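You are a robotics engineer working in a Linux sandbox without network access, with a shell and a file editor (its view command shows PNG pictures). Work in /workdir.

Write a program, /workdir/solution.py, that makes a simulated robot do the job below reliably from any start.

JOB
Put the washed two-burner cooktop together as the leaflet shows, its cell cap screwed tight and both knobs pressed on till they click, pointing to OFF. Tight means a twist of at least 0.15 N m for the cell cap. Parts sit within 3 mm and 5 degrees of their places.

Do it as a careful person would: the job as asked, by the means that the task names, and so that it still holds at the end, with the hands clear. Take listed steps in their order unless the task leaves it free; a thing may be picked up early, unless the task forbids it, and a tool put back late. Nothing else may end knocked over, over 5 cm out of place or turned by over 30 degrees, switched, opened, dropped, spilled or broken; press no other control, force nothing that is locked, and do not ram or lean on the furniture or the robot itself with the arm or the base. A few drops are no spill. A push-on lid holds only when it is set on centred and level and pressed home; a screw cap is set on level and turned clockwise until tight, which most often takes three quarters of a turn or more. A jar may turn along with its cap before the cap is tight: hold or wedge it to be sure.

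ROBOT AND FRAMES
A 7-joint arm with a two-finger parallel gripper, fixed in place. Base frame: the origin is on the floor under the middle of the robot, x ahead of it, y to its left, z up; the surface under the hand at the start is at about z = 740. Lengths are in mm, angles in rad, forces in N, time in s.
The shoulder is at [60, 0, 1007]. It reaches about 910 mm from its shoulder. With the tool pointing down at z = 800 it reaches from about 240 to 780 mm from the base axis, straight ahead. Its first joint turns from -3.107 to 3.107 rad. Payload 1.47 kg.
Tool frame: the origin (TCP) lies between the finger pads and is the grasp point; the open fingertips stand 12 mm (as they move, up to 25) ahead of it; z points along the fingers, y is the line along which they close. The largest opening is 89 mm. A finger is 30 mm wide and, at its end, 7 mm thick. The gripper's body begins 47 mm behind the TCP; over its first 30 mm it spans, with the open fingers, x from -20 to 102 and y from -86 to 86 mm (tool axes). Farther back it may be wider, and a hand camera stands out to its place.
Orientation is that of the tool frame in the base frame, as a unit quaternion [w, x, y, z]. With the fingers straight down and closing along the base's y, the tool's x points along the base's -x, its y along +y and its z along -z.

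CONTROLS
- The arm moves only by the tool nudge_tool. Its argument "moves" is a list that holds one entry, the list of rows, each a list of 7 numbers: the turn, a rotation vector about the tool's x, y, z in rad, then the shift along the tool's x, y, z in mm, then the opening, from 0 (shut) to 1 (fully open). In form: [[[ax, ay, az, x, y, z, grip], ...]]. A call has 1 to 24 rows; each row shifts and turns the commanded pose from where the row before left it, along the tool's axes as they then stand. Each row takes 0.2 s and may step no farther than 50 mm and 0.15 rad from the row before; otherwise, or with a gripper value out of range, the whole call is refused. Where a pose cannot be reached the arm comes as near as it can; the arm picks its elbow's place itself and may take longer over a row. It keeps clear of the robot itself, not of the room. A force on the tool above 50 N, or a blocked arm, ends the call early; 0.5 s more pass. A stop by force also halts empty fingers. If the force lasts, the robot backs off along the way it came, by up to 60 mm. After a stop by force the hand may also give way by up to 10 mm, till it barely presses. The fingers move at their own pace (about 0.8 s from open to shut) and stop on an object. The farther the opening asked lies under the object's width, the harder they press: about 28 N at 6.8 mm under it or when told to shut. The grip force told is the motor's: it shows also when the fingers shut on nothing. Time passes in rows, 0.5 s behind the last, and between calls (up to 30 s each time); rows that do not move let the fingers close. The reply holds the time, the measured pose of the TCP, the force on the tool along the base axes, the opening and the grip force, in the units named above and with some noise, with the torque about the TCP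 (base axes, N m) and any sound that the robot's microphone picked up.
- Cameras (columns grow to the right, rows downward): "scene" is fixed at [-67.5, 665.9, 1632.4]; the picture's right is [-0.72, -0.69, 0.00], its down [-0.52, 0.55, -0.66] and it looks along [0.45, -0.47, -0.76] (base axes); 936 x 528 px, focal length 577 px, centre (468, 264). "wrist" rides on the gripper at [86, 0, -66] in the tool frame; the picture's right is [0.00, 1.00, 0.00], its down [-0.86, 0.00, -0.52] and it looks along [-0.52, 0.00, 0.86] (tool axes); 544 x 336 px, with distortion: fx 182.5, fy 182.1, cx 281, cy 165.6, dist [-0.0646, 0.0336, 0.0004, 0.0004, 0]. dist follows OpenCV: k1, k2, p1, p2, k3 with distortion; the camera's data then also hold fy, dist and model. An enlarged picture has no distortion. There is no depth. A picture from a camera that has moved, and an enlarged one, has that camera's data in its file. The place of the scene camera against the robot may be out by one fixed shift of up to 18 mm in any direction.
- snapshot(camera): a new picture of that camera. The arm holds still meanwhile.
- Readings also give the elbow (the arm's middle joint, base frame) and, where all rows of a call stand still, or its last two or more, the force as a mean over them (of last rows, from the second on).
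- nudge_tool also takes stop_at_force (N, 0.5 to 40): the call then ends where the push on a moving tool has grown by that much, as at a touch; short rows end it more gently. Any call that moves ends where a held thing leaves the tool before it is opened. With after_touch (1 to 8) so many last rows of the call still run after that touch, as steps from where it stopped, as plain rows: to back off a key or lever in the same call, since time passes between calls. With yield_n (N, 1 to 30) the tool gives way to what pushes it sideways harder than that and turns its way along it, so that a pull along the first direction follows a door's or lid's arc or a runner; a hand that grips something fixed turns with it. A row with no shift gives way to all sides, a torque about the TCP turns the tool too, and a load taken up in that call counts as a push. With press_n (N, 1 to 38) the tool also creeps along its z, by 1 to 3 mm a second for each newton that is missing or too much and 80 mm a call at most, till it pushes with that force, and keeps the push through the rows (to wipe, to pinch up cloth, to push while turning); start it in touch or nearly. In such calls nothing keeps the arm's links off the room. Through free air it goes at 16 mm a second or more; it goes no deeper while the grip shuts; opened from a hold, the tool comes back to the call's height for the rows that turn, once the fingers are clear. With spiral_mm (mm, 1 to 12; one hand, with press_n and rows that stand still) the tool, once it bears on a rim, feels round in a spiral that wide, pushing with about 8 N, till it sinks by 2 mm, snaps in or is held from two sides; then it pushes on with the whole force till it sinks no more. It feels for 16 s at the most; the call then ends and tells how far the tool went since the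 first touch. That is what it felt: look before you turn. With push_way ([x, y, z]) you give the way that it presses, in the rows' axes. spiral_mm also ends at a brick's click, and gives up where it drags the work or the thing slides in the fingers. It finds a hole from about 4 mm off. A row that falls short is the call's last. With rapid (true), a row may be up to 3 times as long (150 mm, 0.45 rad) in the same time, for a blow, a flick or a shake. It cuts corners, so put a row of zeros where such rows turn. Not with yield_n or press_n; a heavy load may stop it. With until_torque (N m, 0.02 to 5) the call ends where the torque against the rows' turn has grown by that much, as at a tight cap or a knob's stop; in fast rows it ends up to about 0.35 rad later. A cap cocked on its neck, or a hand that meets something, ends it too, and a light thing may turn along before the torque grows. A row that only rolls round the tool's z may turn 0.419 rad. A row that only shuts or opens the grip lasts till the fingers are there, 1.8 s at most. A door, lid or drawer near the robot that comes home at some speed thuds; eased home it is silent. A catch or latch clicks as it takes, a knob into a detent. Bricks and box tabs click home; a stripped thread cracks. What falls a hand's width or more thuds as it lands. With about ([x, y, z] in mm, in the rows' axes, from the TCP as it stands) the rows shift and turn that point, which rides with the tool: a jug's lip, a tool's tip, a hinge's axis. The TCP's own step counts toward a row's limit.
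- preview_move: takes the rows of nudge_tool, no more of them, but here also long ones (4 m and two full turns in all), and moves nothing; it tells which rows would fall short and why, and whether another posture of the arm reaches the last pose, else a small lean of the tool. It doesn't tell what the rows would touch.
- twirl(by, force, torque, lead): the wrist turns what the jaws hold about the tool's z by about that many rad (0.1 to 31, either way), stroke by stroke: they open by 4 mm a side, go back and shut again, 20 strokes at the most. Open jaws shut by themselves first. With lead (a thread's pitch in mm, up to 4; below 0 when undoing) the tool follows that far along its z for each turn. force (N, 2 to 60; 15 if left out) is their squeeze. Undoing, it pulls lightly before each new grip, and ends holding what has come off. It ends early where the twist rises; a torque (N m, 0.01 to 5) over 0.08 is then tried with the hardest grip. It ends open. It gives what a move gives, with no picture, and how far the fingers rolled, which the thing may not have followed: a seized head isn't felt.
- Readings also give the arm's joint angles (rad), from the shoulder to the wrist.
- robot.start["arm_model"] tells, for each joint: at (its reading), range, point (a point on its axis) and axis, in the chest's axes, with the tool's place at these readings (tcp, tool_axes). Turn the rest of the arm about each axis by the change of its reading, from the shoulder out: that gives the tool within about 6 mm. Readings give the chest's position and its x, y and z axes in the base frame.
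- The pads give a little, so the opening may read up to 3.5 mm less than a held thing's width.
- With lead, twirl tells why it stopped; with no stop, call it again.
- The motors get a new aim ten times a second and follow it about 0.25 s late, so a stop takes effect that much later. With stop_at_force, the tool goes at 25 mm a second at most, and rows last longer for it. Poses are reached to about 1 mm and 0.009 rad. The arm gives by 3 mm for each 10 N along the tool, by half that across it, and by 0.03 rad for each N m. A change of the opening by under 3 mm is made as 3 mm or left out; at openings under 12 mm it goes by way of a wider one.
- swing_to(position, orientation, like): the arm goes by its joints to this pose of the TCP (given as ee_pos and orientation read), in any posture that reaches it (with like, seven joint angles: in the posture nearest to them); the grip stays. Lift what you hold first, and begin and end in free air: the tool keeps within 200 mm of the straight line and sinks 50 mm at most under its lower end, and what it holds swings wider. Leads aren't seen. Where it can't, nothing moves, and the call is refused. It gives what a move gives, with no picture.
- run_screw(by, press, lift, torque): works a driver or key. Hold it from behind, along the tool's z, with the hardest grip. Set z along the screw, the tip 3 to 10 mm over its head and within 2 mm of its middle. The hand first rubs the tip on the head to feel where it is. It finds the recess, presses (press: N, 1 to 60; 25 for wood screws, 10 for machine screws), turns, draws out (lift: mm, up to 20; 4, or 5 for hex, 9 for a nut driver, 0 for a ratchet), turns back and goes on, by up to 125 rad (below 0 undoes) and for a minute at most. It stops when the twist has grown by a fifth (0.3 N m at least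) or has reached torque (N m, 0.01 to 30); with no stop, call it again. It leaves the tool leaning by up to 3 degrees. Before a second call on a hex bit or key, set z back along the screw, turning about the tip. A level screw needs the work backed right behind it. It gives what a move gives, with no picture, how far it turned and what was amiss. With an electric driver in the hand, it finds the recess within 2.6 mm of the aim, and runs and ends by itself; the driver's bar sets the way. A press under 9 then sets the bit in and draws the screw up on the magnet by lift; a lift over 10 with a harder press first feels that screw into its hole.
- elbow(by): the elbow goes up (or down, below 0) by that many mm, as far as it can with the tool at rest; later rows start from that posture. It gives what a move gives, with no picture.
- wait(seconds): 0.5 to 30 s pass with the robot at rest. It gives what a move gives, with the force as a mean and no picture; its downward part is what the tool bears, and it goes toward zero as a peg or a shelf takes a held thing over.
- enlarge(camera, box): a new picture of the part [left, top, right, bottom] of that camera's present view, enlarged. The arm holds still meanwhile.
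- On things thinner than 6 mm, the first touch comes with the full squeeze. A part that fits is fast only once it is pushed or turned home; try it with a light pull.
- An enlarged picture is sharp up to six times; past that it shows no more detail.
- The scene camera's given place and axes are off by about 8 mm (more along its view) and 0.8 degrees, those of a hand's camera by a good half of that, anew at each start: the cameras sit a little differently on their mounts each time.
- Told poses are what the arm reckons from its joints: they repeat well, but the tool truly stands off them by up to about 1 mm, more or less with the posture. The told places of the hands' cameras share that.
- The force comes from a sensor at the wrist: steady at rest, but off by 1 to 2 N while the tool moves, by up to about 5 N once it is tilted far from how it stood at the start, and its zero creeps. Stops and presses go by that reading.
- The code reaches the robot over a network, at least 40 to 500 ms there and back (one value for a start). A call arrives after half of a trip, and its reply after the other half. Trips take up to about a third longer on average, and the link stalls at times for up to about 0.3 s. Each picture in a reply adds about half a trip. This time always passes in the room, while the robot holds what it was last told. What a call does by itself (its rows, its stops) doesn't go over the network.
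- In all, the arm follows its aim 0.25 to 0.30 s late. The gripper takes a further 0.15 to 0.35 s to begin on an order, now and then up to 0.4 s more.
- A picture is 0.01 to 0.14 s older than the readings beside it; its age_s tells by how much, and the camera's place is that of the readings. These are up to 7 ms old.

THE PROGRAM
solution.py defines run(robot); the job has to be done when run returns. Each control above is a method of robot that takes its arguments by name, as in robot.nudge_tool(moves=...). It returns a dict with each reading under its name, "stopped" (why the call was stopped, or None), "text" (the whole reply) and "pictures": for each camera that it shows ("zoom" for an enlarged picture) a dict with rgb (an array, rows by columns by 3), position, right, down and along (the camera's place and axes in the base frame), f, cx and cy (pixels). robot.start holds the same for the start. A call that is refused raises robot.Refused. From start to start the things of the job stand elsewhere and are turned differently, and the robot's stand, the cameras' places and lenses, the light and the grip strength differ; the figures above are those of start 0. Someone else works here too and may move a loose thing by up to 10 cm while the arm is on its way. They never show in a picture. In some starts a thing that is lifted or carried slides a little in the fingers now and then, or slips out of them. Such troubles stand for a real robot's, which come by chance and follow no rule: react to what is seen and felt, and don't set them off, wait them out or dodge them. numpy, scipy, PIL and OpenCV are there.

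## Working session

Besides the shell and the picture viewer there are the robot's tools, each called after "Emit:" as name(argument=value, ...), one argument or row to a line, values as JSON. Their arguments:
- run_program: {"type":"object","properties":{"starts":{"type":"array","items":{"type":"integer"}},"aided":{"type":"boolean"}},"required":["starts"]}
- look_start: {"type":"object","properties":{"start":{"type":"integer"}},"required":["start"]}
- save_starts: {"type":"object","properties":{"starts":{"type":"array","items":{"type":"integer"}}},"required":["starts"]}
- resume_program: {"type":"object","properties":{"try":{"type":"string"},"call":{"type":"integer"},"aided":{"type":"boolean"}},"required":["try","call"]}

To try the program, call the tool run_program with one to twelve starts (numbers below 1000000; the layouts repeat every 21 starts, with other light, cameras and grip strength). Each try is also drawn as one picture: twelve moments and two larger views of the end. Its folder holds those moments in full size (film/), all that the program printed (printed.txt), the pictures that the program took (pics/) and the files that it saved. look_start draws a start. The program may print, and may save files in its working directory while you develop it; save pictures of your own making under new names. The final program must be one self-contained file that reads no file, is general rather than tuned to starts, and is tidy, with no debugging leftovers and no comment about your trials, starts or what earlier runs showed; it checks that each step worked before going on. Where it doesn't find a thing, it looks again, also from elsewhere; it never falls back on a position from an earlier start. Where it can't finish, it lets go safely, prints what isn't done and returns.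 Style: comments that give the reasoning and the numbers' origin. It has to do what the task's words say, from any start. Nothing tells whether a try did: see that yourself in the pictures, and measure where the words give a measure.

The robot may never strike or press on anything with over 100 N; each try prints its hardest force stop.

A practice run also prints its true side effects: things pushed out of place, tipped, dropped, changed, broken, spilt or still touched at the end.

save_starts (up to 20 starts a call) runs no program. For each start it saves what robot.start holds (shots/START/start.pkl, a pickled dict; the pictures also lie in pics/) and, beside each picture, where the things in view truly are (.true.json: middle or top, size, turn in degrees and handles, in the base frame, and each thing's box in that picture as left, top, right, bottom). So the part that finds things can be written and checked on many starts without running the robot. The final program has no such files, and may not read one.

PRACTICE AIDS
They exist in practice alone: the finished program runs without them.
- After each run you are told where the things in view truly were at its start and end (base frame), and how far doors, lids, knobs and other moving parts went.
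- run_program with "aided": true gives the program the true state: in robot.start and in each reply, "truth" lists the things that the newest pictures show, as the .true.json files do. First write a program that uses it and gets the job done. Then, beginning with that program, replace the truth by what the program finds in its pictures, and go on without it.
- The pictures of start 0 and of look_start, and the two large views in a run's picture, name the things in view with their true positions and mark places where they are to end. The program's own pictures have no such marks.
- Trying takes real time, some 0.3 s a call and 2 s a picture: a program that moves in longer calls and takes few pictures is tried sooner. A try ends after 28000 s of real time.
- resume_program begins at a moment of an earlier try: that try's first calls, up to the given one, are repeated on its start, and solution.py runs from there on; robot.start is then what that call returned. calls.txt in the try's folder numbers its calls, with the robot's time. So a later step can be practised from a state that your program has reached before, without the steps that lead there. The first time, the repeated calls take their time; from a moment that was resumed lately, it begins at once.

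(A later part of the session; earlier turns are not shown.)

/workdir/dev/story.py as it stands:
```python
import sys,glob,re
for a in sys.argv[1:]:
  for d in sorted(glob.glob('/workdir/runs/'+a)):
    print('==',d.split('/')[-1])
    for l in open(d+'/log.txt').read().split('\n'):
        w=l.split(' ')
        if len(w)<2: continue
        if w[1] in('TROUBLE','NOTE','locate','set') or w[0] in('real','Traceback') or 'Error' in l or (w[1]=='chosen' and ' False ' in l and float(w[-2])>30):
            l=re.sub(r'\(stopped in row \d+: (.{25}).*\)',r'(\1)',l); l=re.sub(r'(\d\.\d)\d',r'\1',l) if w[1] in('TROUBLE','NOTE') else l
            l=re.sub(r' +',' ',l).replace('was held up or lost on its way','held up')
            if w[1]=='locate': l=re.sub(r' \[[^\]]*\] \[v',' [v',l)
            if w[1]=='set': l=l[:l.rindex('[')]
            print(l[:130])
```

Emit:
run_program(
  starts=[21,22,23,24,25,26,27,28,29,30,31,32],
)

```text
start 21: the program ran to its end; ended at 702 s after 447 calls; force stops 0; side effects: none; picture: runs/026_start21/film.png
truly, at the start (base frame, mm): drip ring middle [729.0, 407.0, 748.0], turned -65.0 degrees; large burner cup middle [366.0, -81.0, 756.0], turned -90.0 degrees; large flame ring middle [313.0, 102.0, 748.0], turned 168.0 degrees; large flame cover middle [317.0, -269.0, 747.0], turned 58.0 degrees; pot stand middle [418.0, 418.0, 773.0], turned -59.0 degrees; drip ring middle [733.0, -420.0, 748.0], turned -4.0 degrees; small burner cup middle [297.0, -8.0, 756.0], turned -62.0 degrees; small flame ring middle [336.0, -154.0, 748.0], turned 164.0 degrees; small flame cover middle [352.0, 216.0, 747.0], turned 142.0 degrees; pot stand middle [380.0, -466.0, 773.0], turned 25.0 degrees; igniter cell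 middle [375.0, 610.0, 765.0], turned 107.0 degrees; control knob middle [515.0, 593.0, 753.0], turned 59.0 degrees; control knob middle [557.0, -433.0, 753.0], turned 34.0 degrees; cell cap middle [332.0, -645.0, 751.0], turned 59.0 degrees; two-burner cooktop middle [565.0, -15.0, 786.0], turned -90.0 degrees
truly, at the end (base frame, mm): drip ring middle [729.0, 407.0, 748.0], turned -65.0 degrees; large burner cup middle [366.0, -81.0, 756.0], turned -90.0 degrees; large flame ring middle [325.0, 104.0, 748.0], turned 173.0 degrees; large flame cover middle [317.0, -271.0, 769.0], turned -35.0 degrees; pot stand middle [418.0, 418.0, 773.0], turned -59.0 degrees; drip ring middle [733.0, -420.0, 748.0], turned -4.0 degrees; small burner cup middle [297.0, -8.0, 756.0], turned -62.0 degrees; small flame ring middle [336.0, -154.0, 748.0], turned 164.0 degrees; small flame cover middle [353.0, 216.0, 747.0], turned -141.0 degrees; pot stand middle [380.0, -466.0, 773.0], turned 25.0 degrees; igniter cell middle [376.0, 610.0, 765.0], turned 46.0 degrees; control knob middle [515.0, 593.0, 753.0], turned 59.0 degrees; control knob middle [557.0, -433.0, 753.0], turned 34.0 degrees; cell cap middle [332.0, -645.0, 751.0], turned 59.0 degrees; two-burner cooktop middle [565.0, -15.0, 786.0], turned -90.0 degrees
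Stopped: row 1 steps farther than a row can; nothing moved. Not done: large cover on the holder.

start 22: the program ran to its end; ended at 1304 s after 592 calls; force stops 0; side effects: none; picture: runs/026_start22/film.png
truly, at the start (base frame, mm): drip ring middle [622.0, 407.0, 748.0], turned -178.0 degrees; large burner cup middle [310.0, 5.0, 756.0], turned -177.0 degrees; large flame ring middle [253.0, 94.0, 748.0], turned -160.0 degrees; large flame cover middle [306.0, -301.0, 747.0], turned -91.0 degrees; pot stand middle [375.0, 439.0, 773.0], turned -67.0 degrees; drip ring middle [627.0, -428.0, 748.0], turned 73.0 degrees; small burner cup middle [293.0, -90.0, 756.0], turned 70.0 degrees; small flame ring middle [303.0, -195.0, 748.0], turned 92.0 degrees; small flame cover middle [247.0, 237.0, 747.0], turned 150.0 degrees; pot stand middle [379.0, -446.0, 773.0], turned 2.0 degrees; igniter cell middle [478.0, 630.0, 765.0], turned -10.0 degrees; control knob middle [580.0, 535.0, 753.0], turned 178.0 degrees; control knob middle [533.0, -599.0, 753.0], turned 71.0 degrees; cell cap middle [337.0, -580.0, 751.0], turned -21.0 degrees; two-burner cooktop middle [515.0, -15.0, 786.0], turned -90.0 degrees
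truly, at the end (base frame, mm): drip ring middle [531.0, 151.0, 823.0], turned 166.0 degrees; large burner cup middle [530.0, 150.0, 833.0], turned -166.0 degrees; large flame ring middle [530.0, 151.0, 851.0], turned -165.0 degrees; large flame cover middle [530.0, 151.0, 861.0], turned -15.0 degrees; pot stand middle [578.0, 340.0, 814.0], turned -81.0 degrees; drip ring middle [531.0, -150.0, 823.0], turned 107.0 degrees; small burner cup middle [531.0, -150.0, 833.0], turned 63.0 degrees; small flame ring middle [530.0, -150.0, 851.0], turned -119.0 degrees; small flame cover middle [530.0, -150.0, 861.0], turned 76.0 degrees; pot stand middle [379.0, -446.0, 773.0], turned 2.0 degrees; control knob middle [580.0, 535.0, 753.0], turned 178.0 degrees; control knob middle [533.0, -599.0, 753.0], turned 71.0 degrees; cell cap middle [610.0, 0.0, 826.0], turned 51.0 degrees; two-burner cooktop middle [515.0, -15.0, 786.0], turned -90.0 degrees
time cap

start 23: the program ran to its end; ended at 1479 s after 699 calls; force stops 0; side effects: hob cell on the floor; picture: runs/026_start23/film.png
truly, at the start (base frame, mm): drip ring middle [645.0, 413.0, 748.0], turned 165.0 degrees; large burner cup middle [218.0, -8.0, 756.0], turned -180.0 degrees; large flame ring middle [309.0, 220.0, 748.0], turned 142.0 degrees; large flame cover middle [269.0, -209.0, 747.0], turned -176.0 degrees; pot stand middle [331.0, 423.0, 773.0], turned -42.0 degrees; drip ring middle [587.0, -458.0, 748.0], turned 171.0 degrees; small burner cup middle [312.0, 127.0, 756.0], turned 110.0 degrees; small flame ring middle [311.0, 6.0, 748.0], turned 26.0 degrees; small flame cover middle [213.0, 169.0, 747.0], turned 62.0 degrees; pot stand middle [356.0, -445.0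, 773.0], turned -41.0 degrees; igniter cell middle [251.0, 632.0, 765.0], turned 46.0 degrees; control knob middle [336.0, 452.0, 753.0], turned -118.0 degrees; control knob middle [514.0, -622.0, 753.0], turned 77.0 degrees; cell cap middle [255.0, -614.0, 751.0], turned 159.0 degrees; two-burner cooktop middle [515.0, -15.0, 786.0], turned -90.0 degrees
truly, at the end (base frame, mm): drip ring middle [645.0, 413.0, 748.0], turned 165.0 degrees; large burner cup middle [218.0, -8.0, 756.0], turned -180.0 degrees; large flame ring middle [309.0, 220.0, 748.0], turned 142.0 degrees; large flame cover middle [269.0, -209.0, 747.0], turned -176.0 degrees; pot stand middle [331.0, 423.0, 773.0], turned -42.0 degrees; drip ring middle [587.0, -458.0, 748.0], turned 171.0 degrees; small burner cup middle [312.0, 127.0, 756.0], turned 110.0 degrees; small flame ring middle [311.0, 6.0, 748.0], turned 26.0 degrees; small flame cover middle [213.0, 169.0, 747.0], turned 62.0 degrees; pot stand middle [356.0, -445.0, 773.0], turned -41.0 degrees; igniter cell middle [-949.0, 563.0, 13.0], turned 93.0 degrees; control knob middle [336.0, 452.0, 753.0], turned -118.0 degrees; control knob middle [514.0, -622.0, 753.0], turned 77.0 degrees; cell cap middle [313.0, -297.0, 751.0], turned 115.0 degrees; two-burner cooktop middle [515.0, -15.0, 786.0], turned -90.0 degrees
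time cap

start 24: the program ran to its end; ended at 1044 s after 408 calls; force stops 0; side effects: none; picture: runs/026_start24/film.png
truly, at the start (base frame, mm): drip ring middle [641.0, 529.0, 748.0], turned 104.0 degrees; large burner cup middle [240.0, -3.0, 756.0], turned -3.0 degrees; large flame ring middle [285.0, 261.0, 748.0], turned 103.0 degrees; large flame cover middle [269.0, -159.0, 747.0], turned -97.0 degrees; pot stand middle [360.0, 533.0, 773.0], turned -39.0 degrees; drip ring middle [613.0, -433.0, 748.0], turned 129.0 degrees; small burner cup middle [255.0, 155.0, 756.0], turned 18.0 degrees; small flame ring middle [317.0, 25.0, 748.0], turned 8.0 degrees; small flame cover middle [270.0, 364.0, 747.0], turned -160.0 degrees; pot stand middle [358.0, -335.0, 773.0], turned -60.0 degrees; igniter cell middle [520.0, 716.0, 765.0], turned -174.0 degrees; control knob middle [344.0, 743.0, 753.0], turned 158.0 degrees; control knob middle [448.0, -517.0, 753.0], turned 173.0 degrees; cell cap middle [350.0, -555.0, 751.0], turned -41.0 degrees
truly, at the end (base frame, mm): drip ring middle [641.0, 529.0, 748.0], turned 104.0 degrees; large burner cup middle [240.0, -3.0, 756.0], turned -3.0 degrees; large flame ring middle [285.0, 261.0, 748.0], turned 103.0 degrees; large flame cover middle [269.0, -159.0, 747.0], turned -97.0 degrees; pot stand middle [360.0, 533.0, 773.0], turned -39.0 degrees; drip ring middle [613.0, -433.0, 748.0], turned 129.0 degrees; small burner cup middle [255.0, 155.0, 756.0], turned 18.0 degrees; small flame ring middle [317.0, 25.0, 748.0], turned 8.0 degrees; small flame cover middle [270.0, 364.0, 747.0], turned -160.0 degrees; pot stand middle [358.0, -335.0, 773.0], turned -60.0 degrees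; igniter cell middle [520.0, 716.0, 765.0], turned -174.0 degrees; control knob middle [351.0, 424.0, 753.0], turned 102.0 degrees; control knob middle [448.0, -517.0, 753.0], turned 173.0 degrees; cell cap middle [350.0, -555.0, 751.0], turned -41.0 degrees; two-burner cooktop middle [515.0, 85.0, 786.0], turned -90.0 degrees
time cap

start 25: the program ran to its end; ended at 1298 s after 521 calls; force stops 0; side effects: none; picture: runs/026_start25/film.png
truly, at the start (base frame, mm): drip ring middle [746.0, 414.0, 748.0], turned 70.0 degrees; large burner cup middle [285.0, 39.0, 756.0], turned -147.0 degrees; large flame ring middle [207.0, 143.0, 748.0], turned 180.0 degrees; large flame cover middle [310.0, -244.0, 747.0], turned -112.0 degrees; pot stand middle [389.0, 451.0, 773.0], turned -91.0 degrees; drip ring middle [676.0, -456.0, 748.0], turned 134.0 degrees; small burner cup middle [257.0, -90.0, 756.0], turned -117.0 degrees; small flame ring middle [201.0, -169.0, 748.0], turned 79.0 degrees; small flame cover middle [317.0, 295.0, 747.0], turned -71.0 degrees; pot stand middle [330.0, -452.0, 773.0], turned -47.0 degrees; igniter cell middle [274.0, 600.0, 765.0], turned -175.0 degrees; control knob middle [352.0, 617.0, 753.0], turned -123.0 degrees; control knob middle [397.0, -634.0, 753.0], turned 20.0 degrees; cell cap middle [256.0, -643.0, 751.0], turned 91.0 degrees; two-burner cooktop middle [515.0, -15.0, 786.0], turned -90.0 degrees
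truly, at the end (base frame, mm): drip ring middle [531.0, 150.0, 823.0], turned 55.0 degrees; large burner cup middle [509.0, 104.0, 838.0], turned 180.0 degrees; large flame ring middle [207.0, 143.0, 748.0], turned 180.0 degrees; large flame cover middle [310.0, -244.0, 747.0], turned -112.0 degrees; pot stand middle [389.0, 451.0, 773.0], turned -91.0 degrees; drip ring middle [531.0, -150.0, 823.0], turned 156.0 degrees; small burner cup middle [257.0, -90.0, 756.0], turned -117.0 degrees; small flame ring middle [201.0, -169.0, 748.0], turned 79.0 degrees; small flame cover middle [317.0, 295.0, 747.0], turned -71.0 degrees; pot stand middle [330.0, -452.0, 773.0], turned -47.0 degrees; control knob middle [352.0, 617.0, 753.0], turned -123.0 degrees; control knob middle [397.0, -634.0, 753.0], turned 20.0 degrees; cell cap middle [610.0, 0.0, 826.0], turned -29.0 degrees; two-burner cooktop middle [515.0, -15.0, 786.0], turned -90.0 degrees; leaflet middle [797.0, -19.0, 873.0], turned -92.0 degrees
time cap

start 26: the program ran to its end; ended at 1451 s after 819 calls; force stops 0; side effects: none; picture: runs/026_start26/film.png
truly, at the start (base frame, mm): drip ring middle [638.0, 333.0, 748.0], turned -64.0 degrees; large burner cup middle [291.0, -221.0, 756.0], turned 15.0 degrees; large flame ring middle [300.0, 44.0, 748.0], turned 86.0 degrees; large flame cover middle [498.0, -460.0, 747.0], turned 90.0 degrees; pot stand middle [308.0, 468.0, 773.0], turned 88.0 degrees; drip ring middle [710.0, -527.0, 748.0], turned -171.0 degrees; small burner cup middle [287.0, -300.0, 756.0], turned 18.0 degrees; small flame ring middle [230.0, -47.0, 748.0], turned 175.0 degrees; small flame cover middle [319.0, 172.0, 747.0], turned 116.0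 degrees; pot stand middle [297.0, -584.0, 773.0], turned 6.0 degrees; igniter cell middle [458.0, 543.0, 765.0], turned 89.0 degrees; control knob middle [338.0, 323.0, 753.0], turned -91.0 degrees; control knob middle [328.0, -433.0, 753.0], turned -140.0 degrees; cell cap middle [373.0, -725.0, 751.0], turned -114.0 degrees; two-burner cooktop middle [515.0, -115.0, 786.0], turned -90.0 degrees
truly, at the end (base frame, mm): drip ring middle [638.0, 333.0, 748.0], turned -64.0 degrees; large burner cup middle [291.0, -221.0, 756.0], turned 15.0 degrees; large flame ring middle [478.0, 252.0, 748.0], turned 137.0 degrees; large flame cover middle [498.0, -460.0, 747.0], turned 90.0 degrees; drip ring middle [710.0, -527.0, 748.0], turned -171.0 degrees; small burner cup middle [287.0, -300.0, 756.0], turned 18.0 degrees; small flame ring middle [230.0, -47.0, 748.0], turned 175.0 degrees; small flame cover middle [319.0, 172.0, 747.0], turned 116.0 degrees; pot stand middle [297.0, -584.0, 773.0], turned 6.0 degrees; igniter cell middle [458.0, 543.0, 765.0], turned 89.0 degrees; control knob middle [328.0, -433.0, 753.0], turned -140.0 degrees; cell cap middle [306.0, -5.0, 751.0], turned 135.0 degrees; two-burner cooktop middle [515.0, -115.0, 786.0], turned -90.0 degrees
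Stopped: the hand cannot get to where the cap has to go. Not done: cap on the holder.

start 27: the program ran to its end; ended at 1407 s after 667 calls; force stops 0; side effects: none; picture: runs/026_start27/film.png
truly, at the start (base frame, mm): drip ring middle [667.0, 468.0, 748.0], turned -122.0 degrees; large burner cup middle [335.0, -65.0, 756.0], turned -139.0 degrees; large flame ring middle [354.0, 154.0, 748.0], turned -78.0 degrees; large flame cover middle [291.0, -276.0, 747.0], turned -109.0 degrees; pot stand middle [390.0, 430.0, 773.0], turned -45.0 degrees; drip ring middle [697.0, -491.0, 748.0], turned 103.0 degrees; small burner cup middle [308.0, 48.0, 756.0], turned -57.0 degrees; small flame ring middle [352.0, -163.0, 748.0], turned 95.0 degrees; small flame cover middle [354.0, 271.0, 747.0], turned -90.0 degrees; pot stand middle [386.0, -452.0, 773.0], turned 151.0 degrees; igniter cell middle [467.0, 626.0, 765.0], turned 55.0 degrees; control knob middle [395.0, 615.0, 753.0], turned -101.0 degrees; control knob middle [549.0, -413.0, 753.0], turned -103.0 degrees; cell cap middle [433.0, -617.0, 751.0], turned -83.0 degrees
truly, at the end (base frame, mm): drip ring middle [579.0, 149.0, 823.0], turned -150.0 degrees; large burner cup middle [581.0, 150.0, 833.0], turned -135.0 degrees; large flame ring middle [581.0, 151.0, 851.0], turned 129.0 degrees; large flame cover middle [581.0, 150.0, 861.0], turned 88.0 degrees; pot stand middle [581.0, 151.0, 848.0], turned -90.0 degrees; drip ring middle [580.0, -150.0, 823.0], turned 124.0 degrees; small burner cup middle [580.0, -150.0, 833.0], turned -85.0 degrees; small flame ring middle [581.0, -150.0, 851.0], turned -128.0 degrees; small flame cover middle [581.0, -150.0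, 861.0], turned -130.0 degrees; pot stand middle [580.0, -151.0, 848.0], turned -180.0 degrees; control knob middle [457.0, -40.0, 829.0], turned -90.0 degrees; control knob middle [457.0, 40.0, 829.0], turned -90.0 degrees; cell cap middle [660.0, 0.0, 826.0], turned -25.0 degrees; two-burner cooktop middle [565.0, -15.0, 786.0], turned -90.0 degrees
time cap

start 28: the program ran to its end; ended at 539 s after 253 calls; force stops 0; side effects: none; picture: runs/026_start28/film.png
truly, at the start (base frame, mm): drip ring middle [731.0, 412.0, 748.0], turned -90.0 degrees; large burner cup middle [282.0, -145.0, 756.0], turned 46.0 degrees; large flame ring middle [300.0, 180.0, 748.0], turned -52.0 degrees; large flame cover middle [272.0, -261.0, 747.0], turned 104.0 degrees; pot stand middle [350.0, 437.0, 773.0], turned 62.0 degrees; drip ring middle [693.0, -434.0, 748.0], turned 11.0 degrees; small burner cup middle [325.0, 86.0, 756.0], turned 118.0 degrees; small flame ring middle [299.0, -3.0, 748.0], turned -176.0 degrees; small flame cover middle [270.0, 272.0, 747.0], turned 167.0 degrees; pot stand middle [318.0, -434.0, 773.0], turned -79.0 degrees; igniter cell middle [323.0, 600.0, 765.0], turned 145.0 degrees; control knob middle [535.0, 482.0, 753.0], turned -79.0 degrees; control knob middle [538.0, -350.0, 753.0], turned -43.0 degrees; cell cap middle [304.0, -642.0, 751.0], turned -68.0 degrees; two-burner cooktop middle [515.0, -15.0, 786.0], turned -90.0 degrees
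truly, at the end (base frame, mm): drip ring middle [731.0, 412.0, 748.0], turned -90.0 degrees; large burner cup middle [282.0, -145.0, 756.0], turned 46.0 degrees; large flame ring middle [300.0, 180.0, 748.0], turned -52.0 degrees; large flame cover middle [272.0, -261.0, 747.0], turned 104.0 degrees; pot stand middle [350.0, 437.0, 773.0], turned 62.0 degrees; drip ring middle [693.0, -434.0, 748.0], turned 11.0 degrees; small burner cup middle [325.0, 86.0, 756.0], turned 118.0 degrees; small flame ring middle [299.0, -3.0, 748.0], turned -176.0 degrees; small flame cover middle [270.0, 272.0, 747.0], turned 167.0 degrees; pot stand middle [318.0, -434.0, 773.0], turned -79.0 degrees; igniter cell middle [323.0, 600.0, 765.0], turned 145.0 degrees; control knob middle [535.0, 482.0, 753.0], turned -79.0 degrees; control knob middle [538.0, -350.0, 753.0], turned -43.0 degrees; cell cap middle [304.0, -642.0, 751.0], turned -68.0 degrees; two-burner cooktop middle [515.0, -15.0, 786.0], turned -90.0 degrees
Stopped: no loose cell was found. Not done: cell on the holder, cap on the holder, drip ring on the large socket, drip ring on the small socket, large cup on the large socket, small cup on the small socket, large ring on the large socket, small ring on the small socket, large cover on the large socket, small cover on the small socket, pot stand on the large socket, pot stand on the small socket, knob on the left spindle, knob on the right spindle.

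start 29: the program ran to its end; ended at 1353 s after 588 calls; force stops 0; side effects: none; picture: runs/026_start29/film.png
truly, at the start (base frame, mm): drip ring middle [734.0, 449.0, 748.0], turned -147.0 degrees; large burner cup middle [305.0, -20.0, 756.0], turned 66.0 degrees; large flame ring middle [224.0, 157.0, 748.0], turned 175.0 degrees; large flame cover middle [306.0, -271.0, 747.0], turned -88.0 degrees; pot stand middle [377.0, 439.0, 773.0], turned -46.0 degrees; drip ring middle [597.0, -534.0, 748.0], turned -122.0 degrees; small burner cup middle [290.0, 74.0, 756.0], turned -110.0 degrees; small flame ring middle [281.0, -127.0, 748.0], turned 39.0 degrees; small flame cover middle [313.0, 235.0, 747.0], turned -49.0 degrees; pot stand middle [351.0, -456.0, 773.0], turned 148.0 degrees; igniter cell middle [209.0, 598.0, 765.0], turned 57.0 degrees; control knob middle [524.0, 633.0, 753.0], turned 28.0 degrees; control knob middle [410.0, -622.0, 753.0], turned 57.0 degrees; cell cap middle [251.0, -639.0, 751.0], turned -27.0 degrees
truly, at the end (base frame, mm): drip ring middle [531.0, 151.0, 823.0], turned -163.0 degrees; large burner cup middle [530.0, 150.0, 833.0], turned 61.0 degrees; large flame ring middle [531.0, 149.0, 851.0], turned 87.0 degrees; large flame cover middle [531.0, 150.0, 861.0], turned 61.0 degrees; pot stand middle [530.0, 150.0, 848.0], turned -180.0 degrees; drip ring middle [531.0, -150.0, 823.0], turned 22.0 degrees; small burner cup middle [531.0, -150.0, 833.0], turned -149.0 degrees; small flame ring middle [531.0, -150.0, 851.0], turned 55.0 degrees; small flame cover middle [532.0, -150.0, 861.0], turned 135.0 degrees; pot stand middle [524.0, -192.0, 860.0], turned 177.0 degrees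; control knob middle [524.0, 633.0, 753.0], turned 28.0 degrees; control knob middle [410.0, -622.0, 753.0], turned 57.0 degrees; cell cap middle [610.0, 0.0, 826.0], turned 45.0 degrees; two-burner cooktop middle [515.0, -15.0, 786.0], turned -90.0 degrees; leaflet middle [903.0, -65.0, 873.0], turned -90.0 degrees
time cap

start 30: the program ran to its end; ended at 1352 s after 570 calls; force stops 0; side effects: none; picture: runs/026_start30/film.png
truly, at the start (base frame, mm): drip ring middle [673.0, 504.0, 748.0], turned -71.0 degrees; large burner cup middle [298.0, 25.0, 756.0], turned -62.0 degrees; large flame ring middle [215.0, 129.0, 748.0], turned 96.0 degrees; large flame cover middle [248.0, -159.0, 747.0], turned -100.0 degrees; pot stand middle [329.0, 588.0, 773.0], turned 6.0 degrees; drip ring middle [716.0, -370.0, 748.0], turned -72.0 degrees; small burner cup middle [302.0, 151.0, 756.0], turned -134.0 degrees; small flame ring middle [238.0, -80.0, 748.0], turned 71.0 degrees; small flame cover middle [225.0, 295.0, 747.0], turned -134.0 degrees; pot stand middle [358.0, -348.0, 773.0], turned -152.0 degrees; igniter cell middle [503.0, 460.0, 765.0], turned -7.0 degrees; control knob middle [269.0, 733.0, 753.0], turned -77.0 degrees; control knob middle [479.0, -516.0, 753.0], turned 172.0 degrees; cell cap middle [395.0, -539.0, 751.0], turned -58.0 degrees
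truly, at the end (base frame, mm): drip ring middle [530.0, 251.0, 823.0], turned -87.0 degrees; large burner cup middle [530.0, 250.0, 833.0], turned -89.0 degrees; large flame ring middle [530.0, 250.0, 851.0], turned -38.0 degrees; large flame cover middle [531.0, 251.0, 861.0], turned -31.0 degrees; pot stand middle [461.0, 446.0, 812.0], turned 4.0 degrees; drip ring middle [530.0, -50.0, 823.0], turned -49.0 degrees; small burner cup middle [531.0, -50.0, 833.0], turned -74.0 degrees; small flame ring middle [531.0, -50.0, 851.0], turned 105.0 degrees; small flame cover middle [531.0, -50.0, 861.0], turned 164.0 degrees; pot stand middle [358.0, -348.0, 773.0], turned -152.0 degrees; control knob middle [269.0, 733.0, 753.0], turned -77.0 degrees; control knob middle [479.0, -516.0, 753.0], turned 172.0 degrees; cell cap middle [610.0, 100.0, 826.0], turned 21.0 degrees; two-burner cooktop middle [515.0, 85.0, 786.0], turned -90.0 degrees
time cap

start 31: the program ran to its end; ended at 1317 s after 692 calls; force stops 0; side effects: hob cell on the floor; picture: runs/026_start31/film.png
truly, at the start (base frame, mm): drip ring middle [648.0, 452.0, 748.0], turned -81.0 degrees; large burner cup middle [309.0, -11.0, 756.0], turned 43.0 degrees; large flame ring middle [309.0, 125.0, 748.0], turned -132.0 degrees; large flame cover middle [224.0, -124.0, 747.0], turned -107.0 degrees; pot stand middle [374.0, 449.0, 773.0], turned -93.0 degrees; drip ring middle [674.0, -483.0, 748.0], turned 84.0 degrees; small burner cup middle [304.0, 219.0, 756.0], turned 95.0 degrees; small flame ring middle [319.0, -195.0, 748.0], turned 172.0 degrees; small flame cover middle [210.0, 24.0, 747.0], turned 40.0 degrees; pot stand middle [343.0, -444.0,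 773.0], turned -39.0 degrees; igniter cell middle [240.0, 618.0, 765.0], turned 164.0 degrees; control knob middle [458.0, 619.0, 753.0], turned 166.0 degrees; control knob middle [707.0, -299.0, 753.0], turned 19.0 degrees; cell cap middle [295.0, -611.0, 751.0], turned 119.0 degrees; two-burner cooktop middle [515.0, -15.0, 786.0], turned -90.0 degrees
truly, at the end (base frame, mm): drip ring middle [648.0, 452.0, 748.0], turned -81.0 degrees; large burner cup middle [309.0, -11.0, 756.0], turned 43.0 degrees; large flame ring middle [309.0, 125.0, 748.0], turned -132.0 degrees; large flame cover middle [229.0, -141.0, 747.0], turned -101.0 degrees; pot stand middle [374.0, 449.0, 773.0], turned -93.0 degrees; drip ring middle [674.0, -483.0, 748.0], turned 84.0 degrees; small burner cup middle [304.0, 219.0, 756.0], turned 95.0 degrees; small flame ring middle [319.0, -195.0, 748.0], turned 172.0 degrees; small flame cover middle [210.0, 24.0, 747.0], turned 40.0 degrees; pot stand middle [307.0, -403.0, 773.0], turned -9.0 degrees; igniter cell middle [-701.0, 597.0, 13.0], turned -90.0 degrees; control knob middle [458.0, 619.0, 753.0], turned 166.0 degrees; control knob middle [707.0, -299.0, 753.0], turned 19.0 degrees; cell cap middle [553.0, -299.0, 751.0], turned -118.0 degrees; two-burner cooktop middle [515.0, -15.0, 786.0], turned -90.0 degrees
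time cap

start 32: the program ran to its end; ended at 1372 s after 544 calls; force stops 0; side effects: none; picture: runs/026_start32/film.png
truly, at the start (base frame, mm): drip ring middle [600.0, 417.0, 748.0], turned -88.0 degrees; large burner cup middle [289.0, -44.0, 756.0], turned -107.0 degrees; large flame ring middle [276.0, 60.0, 748.0], turned -87.0 degrees; large flame cover middle [263.0, -222.0, 747.0], turned 46.0 degrees; pot stand middle [355.0, 415.0, 773.0], turned 174.0 degrees; drip ring middle [772.0, -350.0, 748.0], turned -3.0 degrees; small burner cup middle [240.0, 270.0, 756.0], turned 0.0 degrees; small flame ring middle [254.0, -129.0, 748.0], turned 94.0 degrees; small flame cover middle [304.0, 194.0, 747.0], turned -59.0 degrees; pot stand middle [387.0, -427.0, 773.0], turned -62.0 degrees; igniter cell middle [287.0, 662.0, 765.0], turned 90.0 degrees; control knob middle [308.0, 557.0, 753.0], turned -115.0 degrees; control knob middle [408.0, -591.0, 753.0], turned -41.0 degrees; cell cap middle [285.0, -649.0, 751.0], turned -2.0 degrees; two-burner cooktop middle [515.0, -15.0, 786.0], turned -90.0 degrees
truly, at the end (base frame, mm): drip ring middle [530.0, 150.0, 823.0], turned -117.0 degrees; large burner cup middle [529.0, 151.0, 833.0], turned -46.0 degrees; large flame ring middle [527.0, 150.0, 855.0], turned -143.0 degrees; large flame cover middle [263.0, -222.0, 747.0], turned 46.0 degrees; pot stand middle [355.0, 415.0, 773.0], turned 174.0 degrees; drip ring middle [530.0, -149.0, 823.0], turned -19.0 degrees; small burner cup middle [530.0, -150.0, 833.0], turned -73.0 degrees; small flame ring middle [254.0, -129.0, 748.0], turned 94.0 degrees; small flame cover middle [304.0, 194.0, 747.0], turned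 -59.0 degrees; pot stand middle [387.0, -427.0, 773.0], turned -62.0 degrees; control knob middle [308.0, 557.0, 753.0], turned -115.0 degrees; control knob middle [408.0, -591.0, 753.0], turned -41.0 degrees; cell cap middle [610.0, 0.0, 826.0], turned 73.0 degrees; two-burner cooktop middle [515.0, -15.0, 786.0], turned -90.0 degrees; leaflet middle [855.0, 89.0, 873.0], turned -78.0 degrees
Stopped: no loose large cup was found. Not done: large cup on the large socket, large ring on the large socket, small ring on the small socket, large cover on the large socket, small cover on the small socket, pot stand on the large socket, pot stand on the small socket, knob on the left spindle, knob on the right spindle.
```

```bash
cd /workdir; python3 dev/story.py 026_start21 026_start22 026_start23 026_start24 026_start25 026_start26 | cut -c1-128 | sed 's/ \/workdir.*//' | awk '!s[substr($0,7)]++' | grep -v "NOTE reply heard" | head -190
```

```text
== 026_start21
0s NOTE mode A
164s NOTE toppled large ring [324.3 103.5 813.2] 1.8
189s locate large ring [296.32 183.2 747.98] 3.14 0.82 364.11 [v14]
189s NOTE hemmed shift
189s chosen large ring [ 0.66 299.02 762.12 0. 0. 0.13] False 113.22 1
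227s set down [324.33 103.52 756.84] 3.14 0.00 [-0.13 0.03 -0.42] 
254s locate large ring [324.1 103.73 748.17] 3.14 0.81 361.11 [v21]
254s chosen large ring [ 0.4 276.16 766.3 -0.68 -0.8 -0.7 ] False 97.94 1
301s set down [324.37 103.55 786.32] 1.20 20.84 [ 0.11 0.3 -0.14] 
332s locate large ring [307.55 155.02 748.09] 0.00 0.83 312.13 [v28]
356s NOTE RECOVERED large ring True
370s set down [324.37 103.55 739.69] 0.00 0.00 [-0.06 0.36 -0.2 ] 
413s NOTE toppled cell [374.9 608.7 817.1] 1.8
442s locate cell [330.7 621.67 751.59] 1.56 0.71 110.32 [v38]
442s NOTE hemmed none
442s TROUBLE the hand cannot get to the cell [315.4 629.4 862.8] 88.9
490s set down [374.97 608.71 739.69] 0.00 0.00 [ 0.02 0.74 -0.35] 
514s NOTE RECOVERED cell True
526s set down [374.97 608.71 739.69] 0.00 0.00 [ 1. 0.5 -0.53] 
564s NOTE toppled small cover [351.8 215.1 813.9] 1.8
589s locate small cover [354.44 221.84 747.5 ] 0.00 0.86 91.89 [v52]
621s set down [324.37 103.55 739.69] 0.00 0.00 [ 0.46 0.42 -0.18] 
641s NOTE RECOVERED small cover True
653s set down [351.84 215.12 739.69] 0.00 0.00 [ 0.2 0.37 -0.28] 
real 944 cpu 99 {'low': 1066.1, 'j3': 1.801}
== 026_start22
0s NOTE mode B
196s NOTE dropped cell [599.6 25.7 838.9]
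196s NOTE stop out of reach [594.9 25.3 939.9] [ 0.2 0. -0.2]
198s TROUBLE the cell has slipped out of the fingers [594.9 25.3 939.9] 0.0
227s locate cell [575.9 60.73 827.54] 1.55 0.67 98.67 [v14]
254s chosen cell [ 0.84 360.34 774.34 -0.86 -0.55 -1.01] False 33.37 2
286s set down [313.52 266.63 741.27] 0.10 0.00 [0.35 0.35 0.23] 
314s locate cell [312.39 268.15 764.44] 0.00 0.70 121.34 [v21]
349s NOTE dropped cell [407.7 167.8 830. ]
349s NOTE stop out of reach [408.2 168.2 928.3] [ 0.7 -0.3 -0.2]
351s TROUBLE the cell has slipped out of the fingers [408.2 168.2 928.3] 0.0
377s locate cell [407.21 167.62 839.74] 0.00 0.73 132.45 [v26]
411s NOTE dropped cell [500.6 66.6 830. ]
411s NOTE stop out of reach [500. 66.4 927.2] [ 0.3 -0.4 0.3]
413s TROUBLE the cell has slipped out of the fingers [500. 66.4 927.2] 0.0
440s locate cell [500.48 66.43 839.9 ] 0.00 0.75 137.61 [v31]
788s TROUBLE the small cup is not between the fingers [293.3 -89.4 781. ] 61.9
814s locate small cup [289.22 -5.95 756. ] 0.00 0.59 83.95 [v57]
1009s NOTE dropped large cover [449.9 -26.4 838.7]
1009s NOTE stop out of reach [449.5 -25.7 909.5] [ 0.8 -0.3 0.4]
1012s TROUBLE the large cover has slipped out of the fingers [449.5 -25.7 909.5] 0.0
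1039s locate large cover [445.42 -34.8 821.99] 0.00 0.81 120.66 [v74]
1197s NOTE dropped pot stand [579.2 322.1 846.3]
1197s NOTE stop out of reach [613.4 370.3 962.2] [ 0.6 -0.1 0.7]
1200s TROUBLE the pot stand has slipped out of the fingers [613.4 370.3 962.2] 0.0
1304s NOTE time cap
real 1900 cpu 227 {'low': 1074.0, 'j3': 3.011}
== 026_start23
200s NOTE toppled cell [249.2 632.1 758.7] 1.3
228s locate cell [270.89 625.91 753.38] 1.55 0.74 118.05 [v14]
270s set down [249.27 632.17 741.55] 0.10 0.00 [0.1 0.33 0.3 ] 
301s locate cell [248.79 631.88 765.51] 0.00 0.78 147.57 [v21]
343s set down [249.27 632.17 740.26] 0.00 0.00 [ 0.02 0.61 -0.33] 
388s NOTE toppled cell [249.2 632.1 817.0] 1.8
570s locate cell [314.88 10.77 738.47] 0.29 0.18 0.75 [v51]
584s TROUBLE row 1 steps farther than a row can; nothing moved [ 486.3 430.9 1011.3] 88.8
729s locate cell [313.18 12.8 744.57] 0.28 0.17 0.82 [v69]
816s NOTE FAILED cell no loose cell was found
868s NOTE toppled cap [ 256.3 -614.3 812.6] 1.8
899s locate cap [ 204.15 -614.98 751.89] 3.13 0.66 160.42 [v78]
899s chosen cap [ -1.34 631.28 766.38 0. 0. -0.23] False 110.74 1
941s set down [ 256.23 -614.31 762.43] 3.13 0.00 [ 0.36 -0.6 -0.05] 
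970s locate cap [ 255.48 -614.76 752.06] 3.14 0.66 157.97 [v85]
970s chosen cap [ -1.27 635.32 770.51 0.62 -0.85 0.63] False 99.45 1
1032s set down [ 256.33 -614.34 788.69] 1.20 28.88 [-0.14 0.18 0.18] 
1069s locate cap [ 301.64 -674. 751.59] 3.14 0.66 159.16 [v92]
1069s chosen cap [ -1.23 703.96 770.04 0.07 -1.05 0.07] False 98.74 1
1127s set down [ 256.33 -614.34 787.84] 1.20 28.06 [0.02 0.02 0.21] 
1160s locate cap [ 328.94 -596.73 751.77] 3.14 0.68 167.61 [v99]
1160s chosen cap [ -1.16 645.33 770.22 0.68 -0.8 0.71] False 98.67 1
1219s set down [ 385.82 -617.4 786.85] 1.20 27.05 [ 0.1 -0.17 0.66] 
1258s locate cap [ 472.3 -609.31 751.69] 3.14 0.64 151.23 [v106]
1258s chosen cap [ -0.99 727.36 770.14 0.76 -0.72 0.81] False 102.09 1
1334s set down [ 237.19 -311.22 787.85] 1.20 28.02 [0.05 0.07 0.71] 
1368s locate cap [ 265.76 -258.77 751.06] 3.13 0.65 155.79 [v113]
1368s chosen cap [ -0.94 341.24 766.17 0.78 0.7 2.3 ] False 99.36 1
1438s set down [ 237.19 -311.22 782.91] 1.20 23.07 [-0.08 -0. 0.09] 
1472s locate cap [ 314.16 -296.49 751.28] 3.14 0.65 154.41 [v120]
1472s chosen cap [ -0.87 378.53 769.73 0.13 -1.04 0.13] False 98.47 1
real 1907 cpu 241 {'low': 1107.0, 'j3': 1.143}
== 026_start24
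168s NOTE toppled knob [343.8 743.4 812.1] 1.8
209s locate knob [320.24 696.88 754.5 ] 3.14 0.74 64.15 [v14]
209s chosen knob [ 1.21 747.81 770.47 -0.19 -0.23 -0.69] False 109.29 1
267s set down [492.52 636.45 765.9 ] 3.14 0.00 [-0.11 0.15 0.12] 
304s locate knob [492.07 636.37 754.52] 3.14 0.77 95.78 [v21]
304s chosen knob [ 0.97 753.89 769.24 0.19 -0.88 0.22] False 106.97 1
342s TROUBLE the fingers did not get down to the knob [481.5 607.9 782.2] 55.9
382s locate knob [492.35 636.43 754.34] 3.14 0.75 91.23 [v25]
382s chosen knob [ 0.98 773.59 770.32 0.17 -0.25 0.59] False 109.14 1
433s set down [492.5 636.47 765.89] 3.14 0.00 [ 0.39 -0.57 0.71] 
468s locate knob [492.34 635.8 754.47] 3.14 0.70 80.30 [v32]
468s chosen knob [ 0.97 761.55 770. 0.48 -0.76 0.57] False 102.86 1
509s TROUBLE the fingers did not get down to the knob [492.4 613.4 780.6] 56.4
545s locate knob [492.35 635.53 754.56] 3.14 0.76 92.59 [v36]
545s chosen knob [ 0.98 766.46 770.54 -0.2 -0.23 -0.71] False 112.56 1
612s set down [322.47 397.05 765.89] 3.14 0.00 [-0.02 -0.09 0.21] 
650s locate knob [322.41 397.24 753.9 ] 3.14 0.77 64.59 [v43]
650s chosen knob [ 0.99 466.87 768.06 -0.28 -1.01 -0.27] False 91.47 1
706s set down [322.48 397. 785.28] 1.20 27.50 [ 0.71 -0.21 0.2 ] 
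746s locate knob [350.12 383.37 754.1 ] 3.13 0.77 58.19 [v50]
746s chosen knob [ 0.94 477.68 768.25 -1. -0.33 -1.25] False 94.37 1
812s set down [322.48 397. 785.7 ] 1.20 27.88 [ 0.57 0.15 -0.43] 
888s locate knob [356.43 420.66 746.53] 1.15 0.25 1.83 [v58]
965s locate knob [268.77 362.9 767.74] 0.66 0.25 2.03 [v61]
1016s locate knob [166.85 202.07 735.51] 1.06 0.16 1.30 [v63]
real 1942 cpu 537 {'low': 1046.9, 'j3': 1.306}
== 026_start25
278s NOTE dropped cap [ 583.9 -289.7 830.2]
278s NOTE stop out of reach [ 583.3 -289.4 901.8] [-0.2 0. -0.6]
280s TROUBLE the cap has slipped out of the fingers [ 583.3 -289.4 901.8] 0.0
318s locate cap [ 539.01 -148.82 814.48] 1.52 0.19 0.64 [v19]
354s locate cap [ 713.83 -174.11 784.96] 2.25 0.29 2.06 [v22]
384s locate cap [718.28 -95.62 783.06] 1.83 0.24 1.59 [v24]
427s locate cap [ 721.27 -140.31 770.15] 2.90 0.19 1.91 [v27]
468s locate cap [ 714.95 -153.46 686.16] 1.65 0.25 1.84 [v30]
518s locate cap [722.4 -33.44 742.41] 1.81 0.26 0.73 [v33]
579s locate cap [138.39 217.19 670.62] 1.57 0.03 0.01 [v38]
614s locate cap [530.29 150.46 822.33] 0.00 0.79 123.06 [v40]
690s locate cap [712.56 -95.58 772.37] 1.70 0.25 1.83 [v47]
730s locate cap [ 416.18 -599.07 760.14] 1.57 0.65 110.59 [v50]
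730s chosen cap [ -1.03 696.94 766.05 0. 0. -1.06] False 47.60 1
754s chosen cap [ -1.27 672.74 766.07 -0.42 0.08 1.38] False 63.65 1
772s set down [ 254.75 -632.09 761.24] 1.57 0.00 [ 0.01 -0.37 3.86] 
805s locate cap [ 281.53 -635.16 761.15] 1.57 0.65 81.33 [v57]
805s chosen cap [ -1.24 672.68 771.8 0. 0. -0.24] False 34.31 1
845s set down [ 255.67 -643.05 751.89] 0.55 0.70 [ 0.29 -0.28 0.7 ] 
871s locate cap [ 261.33 -650.11 751.62] 0.00 0.76 139.29 [v64]
1176s NOTE dropped large cup [471.3 30.4 830.2]
1176s NOTE stop out of reach [470.7 31.1 910.3] [-0.7 0.1 -0.8]
1178s TROUBLE the large cup has slipped out of the fingers [470.6 31.1 910.3] 0.0
1206s locate large cup [470.85 31.34 831.19] 0.00 0.76 136.63 [v82]
1255s NOTE dropped large cup [506.9 92.1 846.5]
1255s NOTE stop out of reach [506.9 92.1 927.2] [-0.7 0.5 -0.5]
1258s TROUBLE the large cup has slipped out of the fingers [506.9 92.1 927.2] 0.0
1286s locate large cup [509.61 104.64 838.52] 0.96 0.67 156.56 [v90]
real 1913 cpu 293 {'low': 1026.1, 'j3': 1.18}
== 026_start26
186s NOTE toppled large ring [477.5 251.6 773.1] 1.3
208s locate large ring [458.65 227.09 748.44] 0.00 0.70 231.33 [v14]
208s TROUBLE the hand cannot get to the large ring [448.6 244.9 882.9] 88.4
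250s set down [477.59 251.63 739.88] 0.00 0.00 [ 0.19 0.42 -0.38] 
302s NOTE toppled cap [ 372.6 -725.1 813.1] 1.8
331s locate cap [ 298.17 -759.75 750.88] 3.12 0.56 104.34 [v24]
331s chosen cap [ -1.27 793.85 769.53 0.41 -0.44 0.75] False 115.73 1
391s set down [ 541.09 -626.46 762.22] 3.12 0.00 [ 0.92 -0.23 -0.49] 
416s locate cap [ 541.21 -626.45 750.73] 3.13 0.57 114.15 [v31]
416s chosen cap [ -0.93 775.46 765.84 0.49 -0.93 0.48] False 95.46 1
468s set down [ 540.99 -626.29 780.63] 1.20 21.21 [-0.15 0.21 -0.44] 
500s locate cap [ 529.11 -703.59 751.02] 3.13 0.58 106.82 [v38]
500s chosen cap [ -0.98 830.37 766.13 -0.37 -0.98 -0.36] False 95.95 1
550s set down [ 540.99 -626.29 781.42] 1.20 22.04 [-0.03 0.01 0.71] 
582s locate cap [ 608.66 -665.83 750.86] 3.13 0.57 105.77 [v45]
582s chosen cap [ -0.89 848.08 765.97 0.46 -0.94 0.45] False 96.00 1
636s set down [ 540.99 -626.29 781.57] 1.20 22.14 [ 0.17 0.63 -0.02] 
669s locate cap [ 519.05 -707.23 750.34] 3.14 0.58 112.66 [v52]
669s chosen cap [ -0.99 832.57 768.79 -0.51 -0.92 -0.51] False 98.48 1
725s set down [ 503.29 -555.81 786.3 ] 1.20 26.85 [ 0.31 0.15 -0.33] 
762s locate cap [ 569.11 -598.75 750.5 ] 3.12 0.59 120.24 [v59]
762s chosen cap [ -0.88 771.72 765.62 0.52 -0.91 0.52] False 95.36 1
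815s set down [ 540.99 -626.29 780.27] 1.20 20.83 [-0.05 0.17 -0.72] 
848s locate cap [ 610.03 -660.04 750.47] 3.13 0.60 124.83 [v66]
848s chosen cap [ -0.88 844.2 765.58 0.42 -0.96 0.41] False 95.79 1
883s chosen cap [ -1. 443.17 794.79 0.91 0.13 -1.44] False 34.54 1
920s set down [ 306.53 -366.48 781.56] 1.20 22.11 [ 0.09 -0.09 0.41] 
950s locate cap [ 338. -329.07 750.93] 3.13 0.55 102.02 [v73]
950s chosen cap [ -0.87 429.92 765.41 0. 0. -2.27] False 115.34 1
975s chosen cap [ -0.98 442.47 764.36 0.02 0.01 -1.22] False 63.53 1
992s set down [ 306.43 -366.48 762.04] 3.13 0.00 [0.06 0.06 0.04] 
1020s locate cap [ 306.29 -366.87 751.3 ] 3.14 0.58 119.83 [v80]
1032s chosen cap [ -1.01 440.75 769.75 1.05 -0.08 1.49] False 102.32 1
1078s set down [ 306.53 -366.48 786.34] 1.20 26.89 [-0.43 -0.21 -0.07] 
1111s locate cap [ 344.81 -388.22 750.75] 3.14 0.56 108.21 [v87]
1111s chosen cap [ -0.96 489.36 768.13 0.73 0.52 2.19] False 114.46 1
1173s set down [ 306.53 -366.48 793.46] 1.25 33.69 [-0.36 -0.1 0.42] 
1204s locate cap [ 344.84 -324.54 750.69] 3.13 0.56 99.86 [v94]
1204s chosen cap [ -0.86 429.11 768.43 0.23 -0.2 0.86] False 119.69 1
1249s set down [ 306.61 -366.63 762.16] 3.13 0.00 [ 0.29 -0.34 -0.39] 
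1275s locate cap [ 306.56 -366.98 750.82] 3.13 0.57 113.32 [v101]
1275s chosen cap [ -1.02 440.41 765.93 1.05 -0.09 1.48] False 100.65 1
1312s chosen cap [ 0.33 221.63 794.81 -0.92 -0.03 1.61] False 31.06 1
1350s set down [273.53 61.87 780.71] 1.20 21.25 [ 0.28 -0.1 -0.26] 
1381s locate cap [305.71 -3.87 750.83] 3.14 0.59 122.92 [v108]
```

```bash
cd /workdir; python3 dev/story.py 026_start27 026_start28 026_start29 026_start30 026_start32 | cut -c1-128 | sed 's/ \/workdir.*//' | awk '!s[substr($0,7)]++' | grep -v "NOTE stop out of\|slipped out of the fingers.*zzz" | head -120; cat runs/026_start28/log.txt | head -12 | cut -c1-700; grep -h '"leaflet"' -A12 shots/8/pics/*scene.true.json | tr -d ' \n' | cut -c1-300
```

```text
== 026_start27
0s NOTE mode B
183s NOTE dropped cell [592.0 181.1 847.6]
186s TROUBLE the cell has slipped out of the fingers [588.7 180.4 947.7] 0.0
212s locate cell [592.29 183.58 839.59] 0.00 0.74 136.20 [v14]
247s NOTE dropped cell [663.0 99.5 829.6]
249s TROUBLE the cell has slipped out of the fingers [662.4 99.1 927.7] 0.0
276s locate cell [662.77 99.65 839.61] 0.00 0.60 85.72 [v19]
592s NOTE dropped large cup [482.8 126.5 845.9]
595s TROUBLE the large cup has slipped out of the fingers [482.5 126.2 926.4] 0.0
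621s locate large cup [482.74 126.25 830.35] 0.00 0.79 146.75 [v41]
876s NOTE dropped large cover [537.3 122.8 874.6]
878s TROUBLE the large cover has slipped out of the fingers [537.6 123.2 946.3] 0.0
904s locate large cover [540.27 123.47 840.2 ] 0.85 0.72 102.91 [v65]
968s set down [330.89 158.68 740.19] 0.00 0.52 [-0. -0.11 -0.16] 
1006s NOTE dropped large cover [505.2 133.3 845.9]
1008s TROUBLE the large cover has slipped out of the fingers [503.9 133.2 919.3] 0.0
1035s locate large cover [504.85 134.31 838.07] 0.00 0.85 123.26 [v77]
1407s NOTE time cap
real 1942 cpu 139 {'low': 1044.9, 'j3': 0.876}
== 026_start28
136s TROUBLE the cell is not where it was [310.2 597.2 864. ] 49.9
159s locate cell [328.54 598.7 767.7 ] 0.31 0.41 14.15 [v13]
191s locate cell [322.13 599.44 763.95] 0.00 0.31 2.14 [v16]
220s locate cell [324.24 186.47 747.46] 0.00 0.11 0.27 [v18]
283s locate cell [326.63 599.12 765.52] 0.19 0.38 11.00 [v26]
382s locate cell [327.11 598.62 767.33] 0.26 0.41 15.12 [v40]
410s locate cell [285.39 -2.07 731.91] 0.00 0.24 0.94 [v42]
526s locate cell [315.91 188.53 709.36] 0.00 0.17 0.47 [v49]
real 833 cpu 158 {'low': 1134.1, 'j3': 1.019}
== 026_start29
222s NOTE spiral [-1.5 0.0 14.4] [-0.1 0. 0. ] stopped in row 3: it sank and bears again, or is held from two sides; 
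476s NOTE dropped drip ring [ 540.7 -351.7 830.0]
478s TROUBLE the drip ring has slipped out of the fingers [ 536.6 -349.1 902.3] 0.0
504s locate drip ring [ 540.51 -358.97 748.74] 0.00 0.81 791.55 [v28]
553s NOTE dropped drip ring [ 544.8 -321.3 830.1 ]
555s TROUBLE the drip ring has slipped out of the fingers [ 544.7 -322.1 901.3] 0.0
585s locate drip ring [ 545.12 -338.9 784.79] 0.56 0.80 738.91 [v35]
623s NOTE stop stopped in row 3: the held thing left the tool; the commanded pose is [ 547. -342.5 836.2] [-0.2 -0.1 -0.3]
625s TROUBLE the drip ring has slipped out of the fingers [ 546.9 -342.5 836.2] 0.0
652s locate drip ring [ 540. -365.02 749.03] 0.00 0.76 695.75 [v42]
1102s NOTE dropped pot stand [568.4 366.9 829.8]
1105s TROUBLE the pot stand has slipped out of the fingers [590.6 422.8 944.3] 0.0
1131s locate pot stand [570.78 370.44 773.03] 0.00 0.47 169.65 [v78]
1256s NOTE dropped pot stand [ 523.3 -183.4 858.8]
1259s TROUBLE the pot stand has slipped out of the fingers [ 562.7 -228.7 974.1] 0.0
1305s locate pot stand [ 525.03 -191.57 859.59] 0.14 0.58 600.84 [v87]
real 1901 cpu 169 {'low': 1054.1, 'j3': 0.752}
== 026_start30
201s NOTE spiral [ 0.0 -0.4 14.1] [0.5 0.3 0.5] stopped in row 3: it sank and bears again, or is held from two sides; 
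560s NOTE dropped small cup [529.6 -49.5 848.6]
583s TROUBLE the small cup does not sit on its seat [530.4 -37. 930.1] 88.6
614s locate small cup [526.88 -52.11 824.29] 0.00 0.36 4.09 [v39]
654s locate small cup [ 242.59 -160.65 740.03] 0.71 0.23 1.59 [v42]
690s locate small cup [ 610.79 -131.84 710.64] 1.22 0.00 0.00 [v44]
735s locate small cup [758.92 -34.26 741.24] 1.50 0.23 2.10 [v47]
846s locate small cup [217.1 298.07 726.55] 1.67 0.21 0.73 [v57]
889s locate small cup [768.42 213.71 796.75] 1.32 0.37 10.89 [v62]
925s locate small cup [570.91 273.04 843.77] 1.34 0.16 1.46 [v64]
993s locate small cup [527.72 -51.47 840.24] 0.43 0.63 97.85 [v71]
1047s TROUBLE the large ring is not between the fingers [213.6 127.9 764.6] 78.5
1073s locate large ring [306.81 134.72 747.84] 0.00 0.70 229.52 [v80]
1345s NOTE dropped pot stand [457.8 434.0 829.7]
1347s TROUBLE the pot stand has slipped out of the fingers [496.8 478.3 947.6] 0.0
real 1933 cpu 238 {'low': 1041.9, 'j3': 1.381}
== 026_start32
415s NOTE dropped drip ring [559.8 211.1 848.1]
418s TROUBLE the drip ring has slipped out of the fingers [558.8 210.4 918.8] 0.0
446s locate drip ring [559.56 211.78 833.82] 0.14 0.61 440.54 [v23]
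717s NOTE dropped large ring [518.0 145.1 864.1]
741s TROUBLE the large ring does not sit on its seat [524.4 162.2 948.9] 88.9
770s locate large ring [517.46 147.87 857.67] 0.17 0.63 184.76 [v48]
820s NOTE dropped large ring [523.9 148.7 865.8]
844s TROUBLE the large ring does not sit on its seat [524.7 162.8 949.6] 88.5
873s locate large ring [526.42 149.38 854.61] 0.12 0.64 188.69 [v59]
900s NOTE ('large cup', 'large socket') has left its seat
1001s locate large cup [753.12 241.35 780.64] 1.83 0.33 2.80 [v69]
1097s locate large cup [752.38 243.61 797.34] 1.67 0.24 2.68 [v79]
real 1925 cpu 299 {'low': 1046.1, 'j3': 2.023}
0s NOTE mode B /workdir/runs/026_start28
55s calibration [ 5.08 -3.07 11.22 -3.33 -1.12 -0.93] [513.5   -0.21 815.13] 0.37 9 0.63 6.17 [ 0.04 -0.71  1.07] [ 86.38   0.07 -65.84]
71s scan - [ 330.    0. 1007.] 0.00 1.00 [-200.9, -44.1, 1144.1] [v0]
74s scan - [ 312.4   212.59 1007.  ] 0.00 1.00 [-157.0, -150.1, 1145.9] [v1]
78s scan - [ 272.41  474.64 1007.  ] 0.00 1.00 [-32.9, -91.1, 1274.9] [v2]
82s scan - [ 335.39  708.35 1007.  ] 0.00 1.00 [123.1, 100.8, 1279.9] [v3]
85s scan - [ 521.99  525.9  1007.  ] 0.00 1.00 [99.9, 42.8, 1299.0] [v4]
89s scan - [ 691.86  345.19 1007.  ] 0.00 1.00 [129.9, 35.0, 1294.0] [v5]
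94s scan - [ 691.86 -345.19 1007.  ] 0.00 1.00 [131.9, -30.0, 1294.1] [v6]
98s scan - [ 521.99 -525.9  1007.  ] 0.00 1.00 [98.9, -40.9, 1299.1] [v7]
101s scan - [ 335.39 -708.35 1007.  ] 0.00 1.00 [143.0, -94.0, 1277.0] [v8]
105s scan - [ 272.41 -474.64 1007.  ] 0.00 1.00 [-65.1, 69.0, 1267.9] [v9]
```

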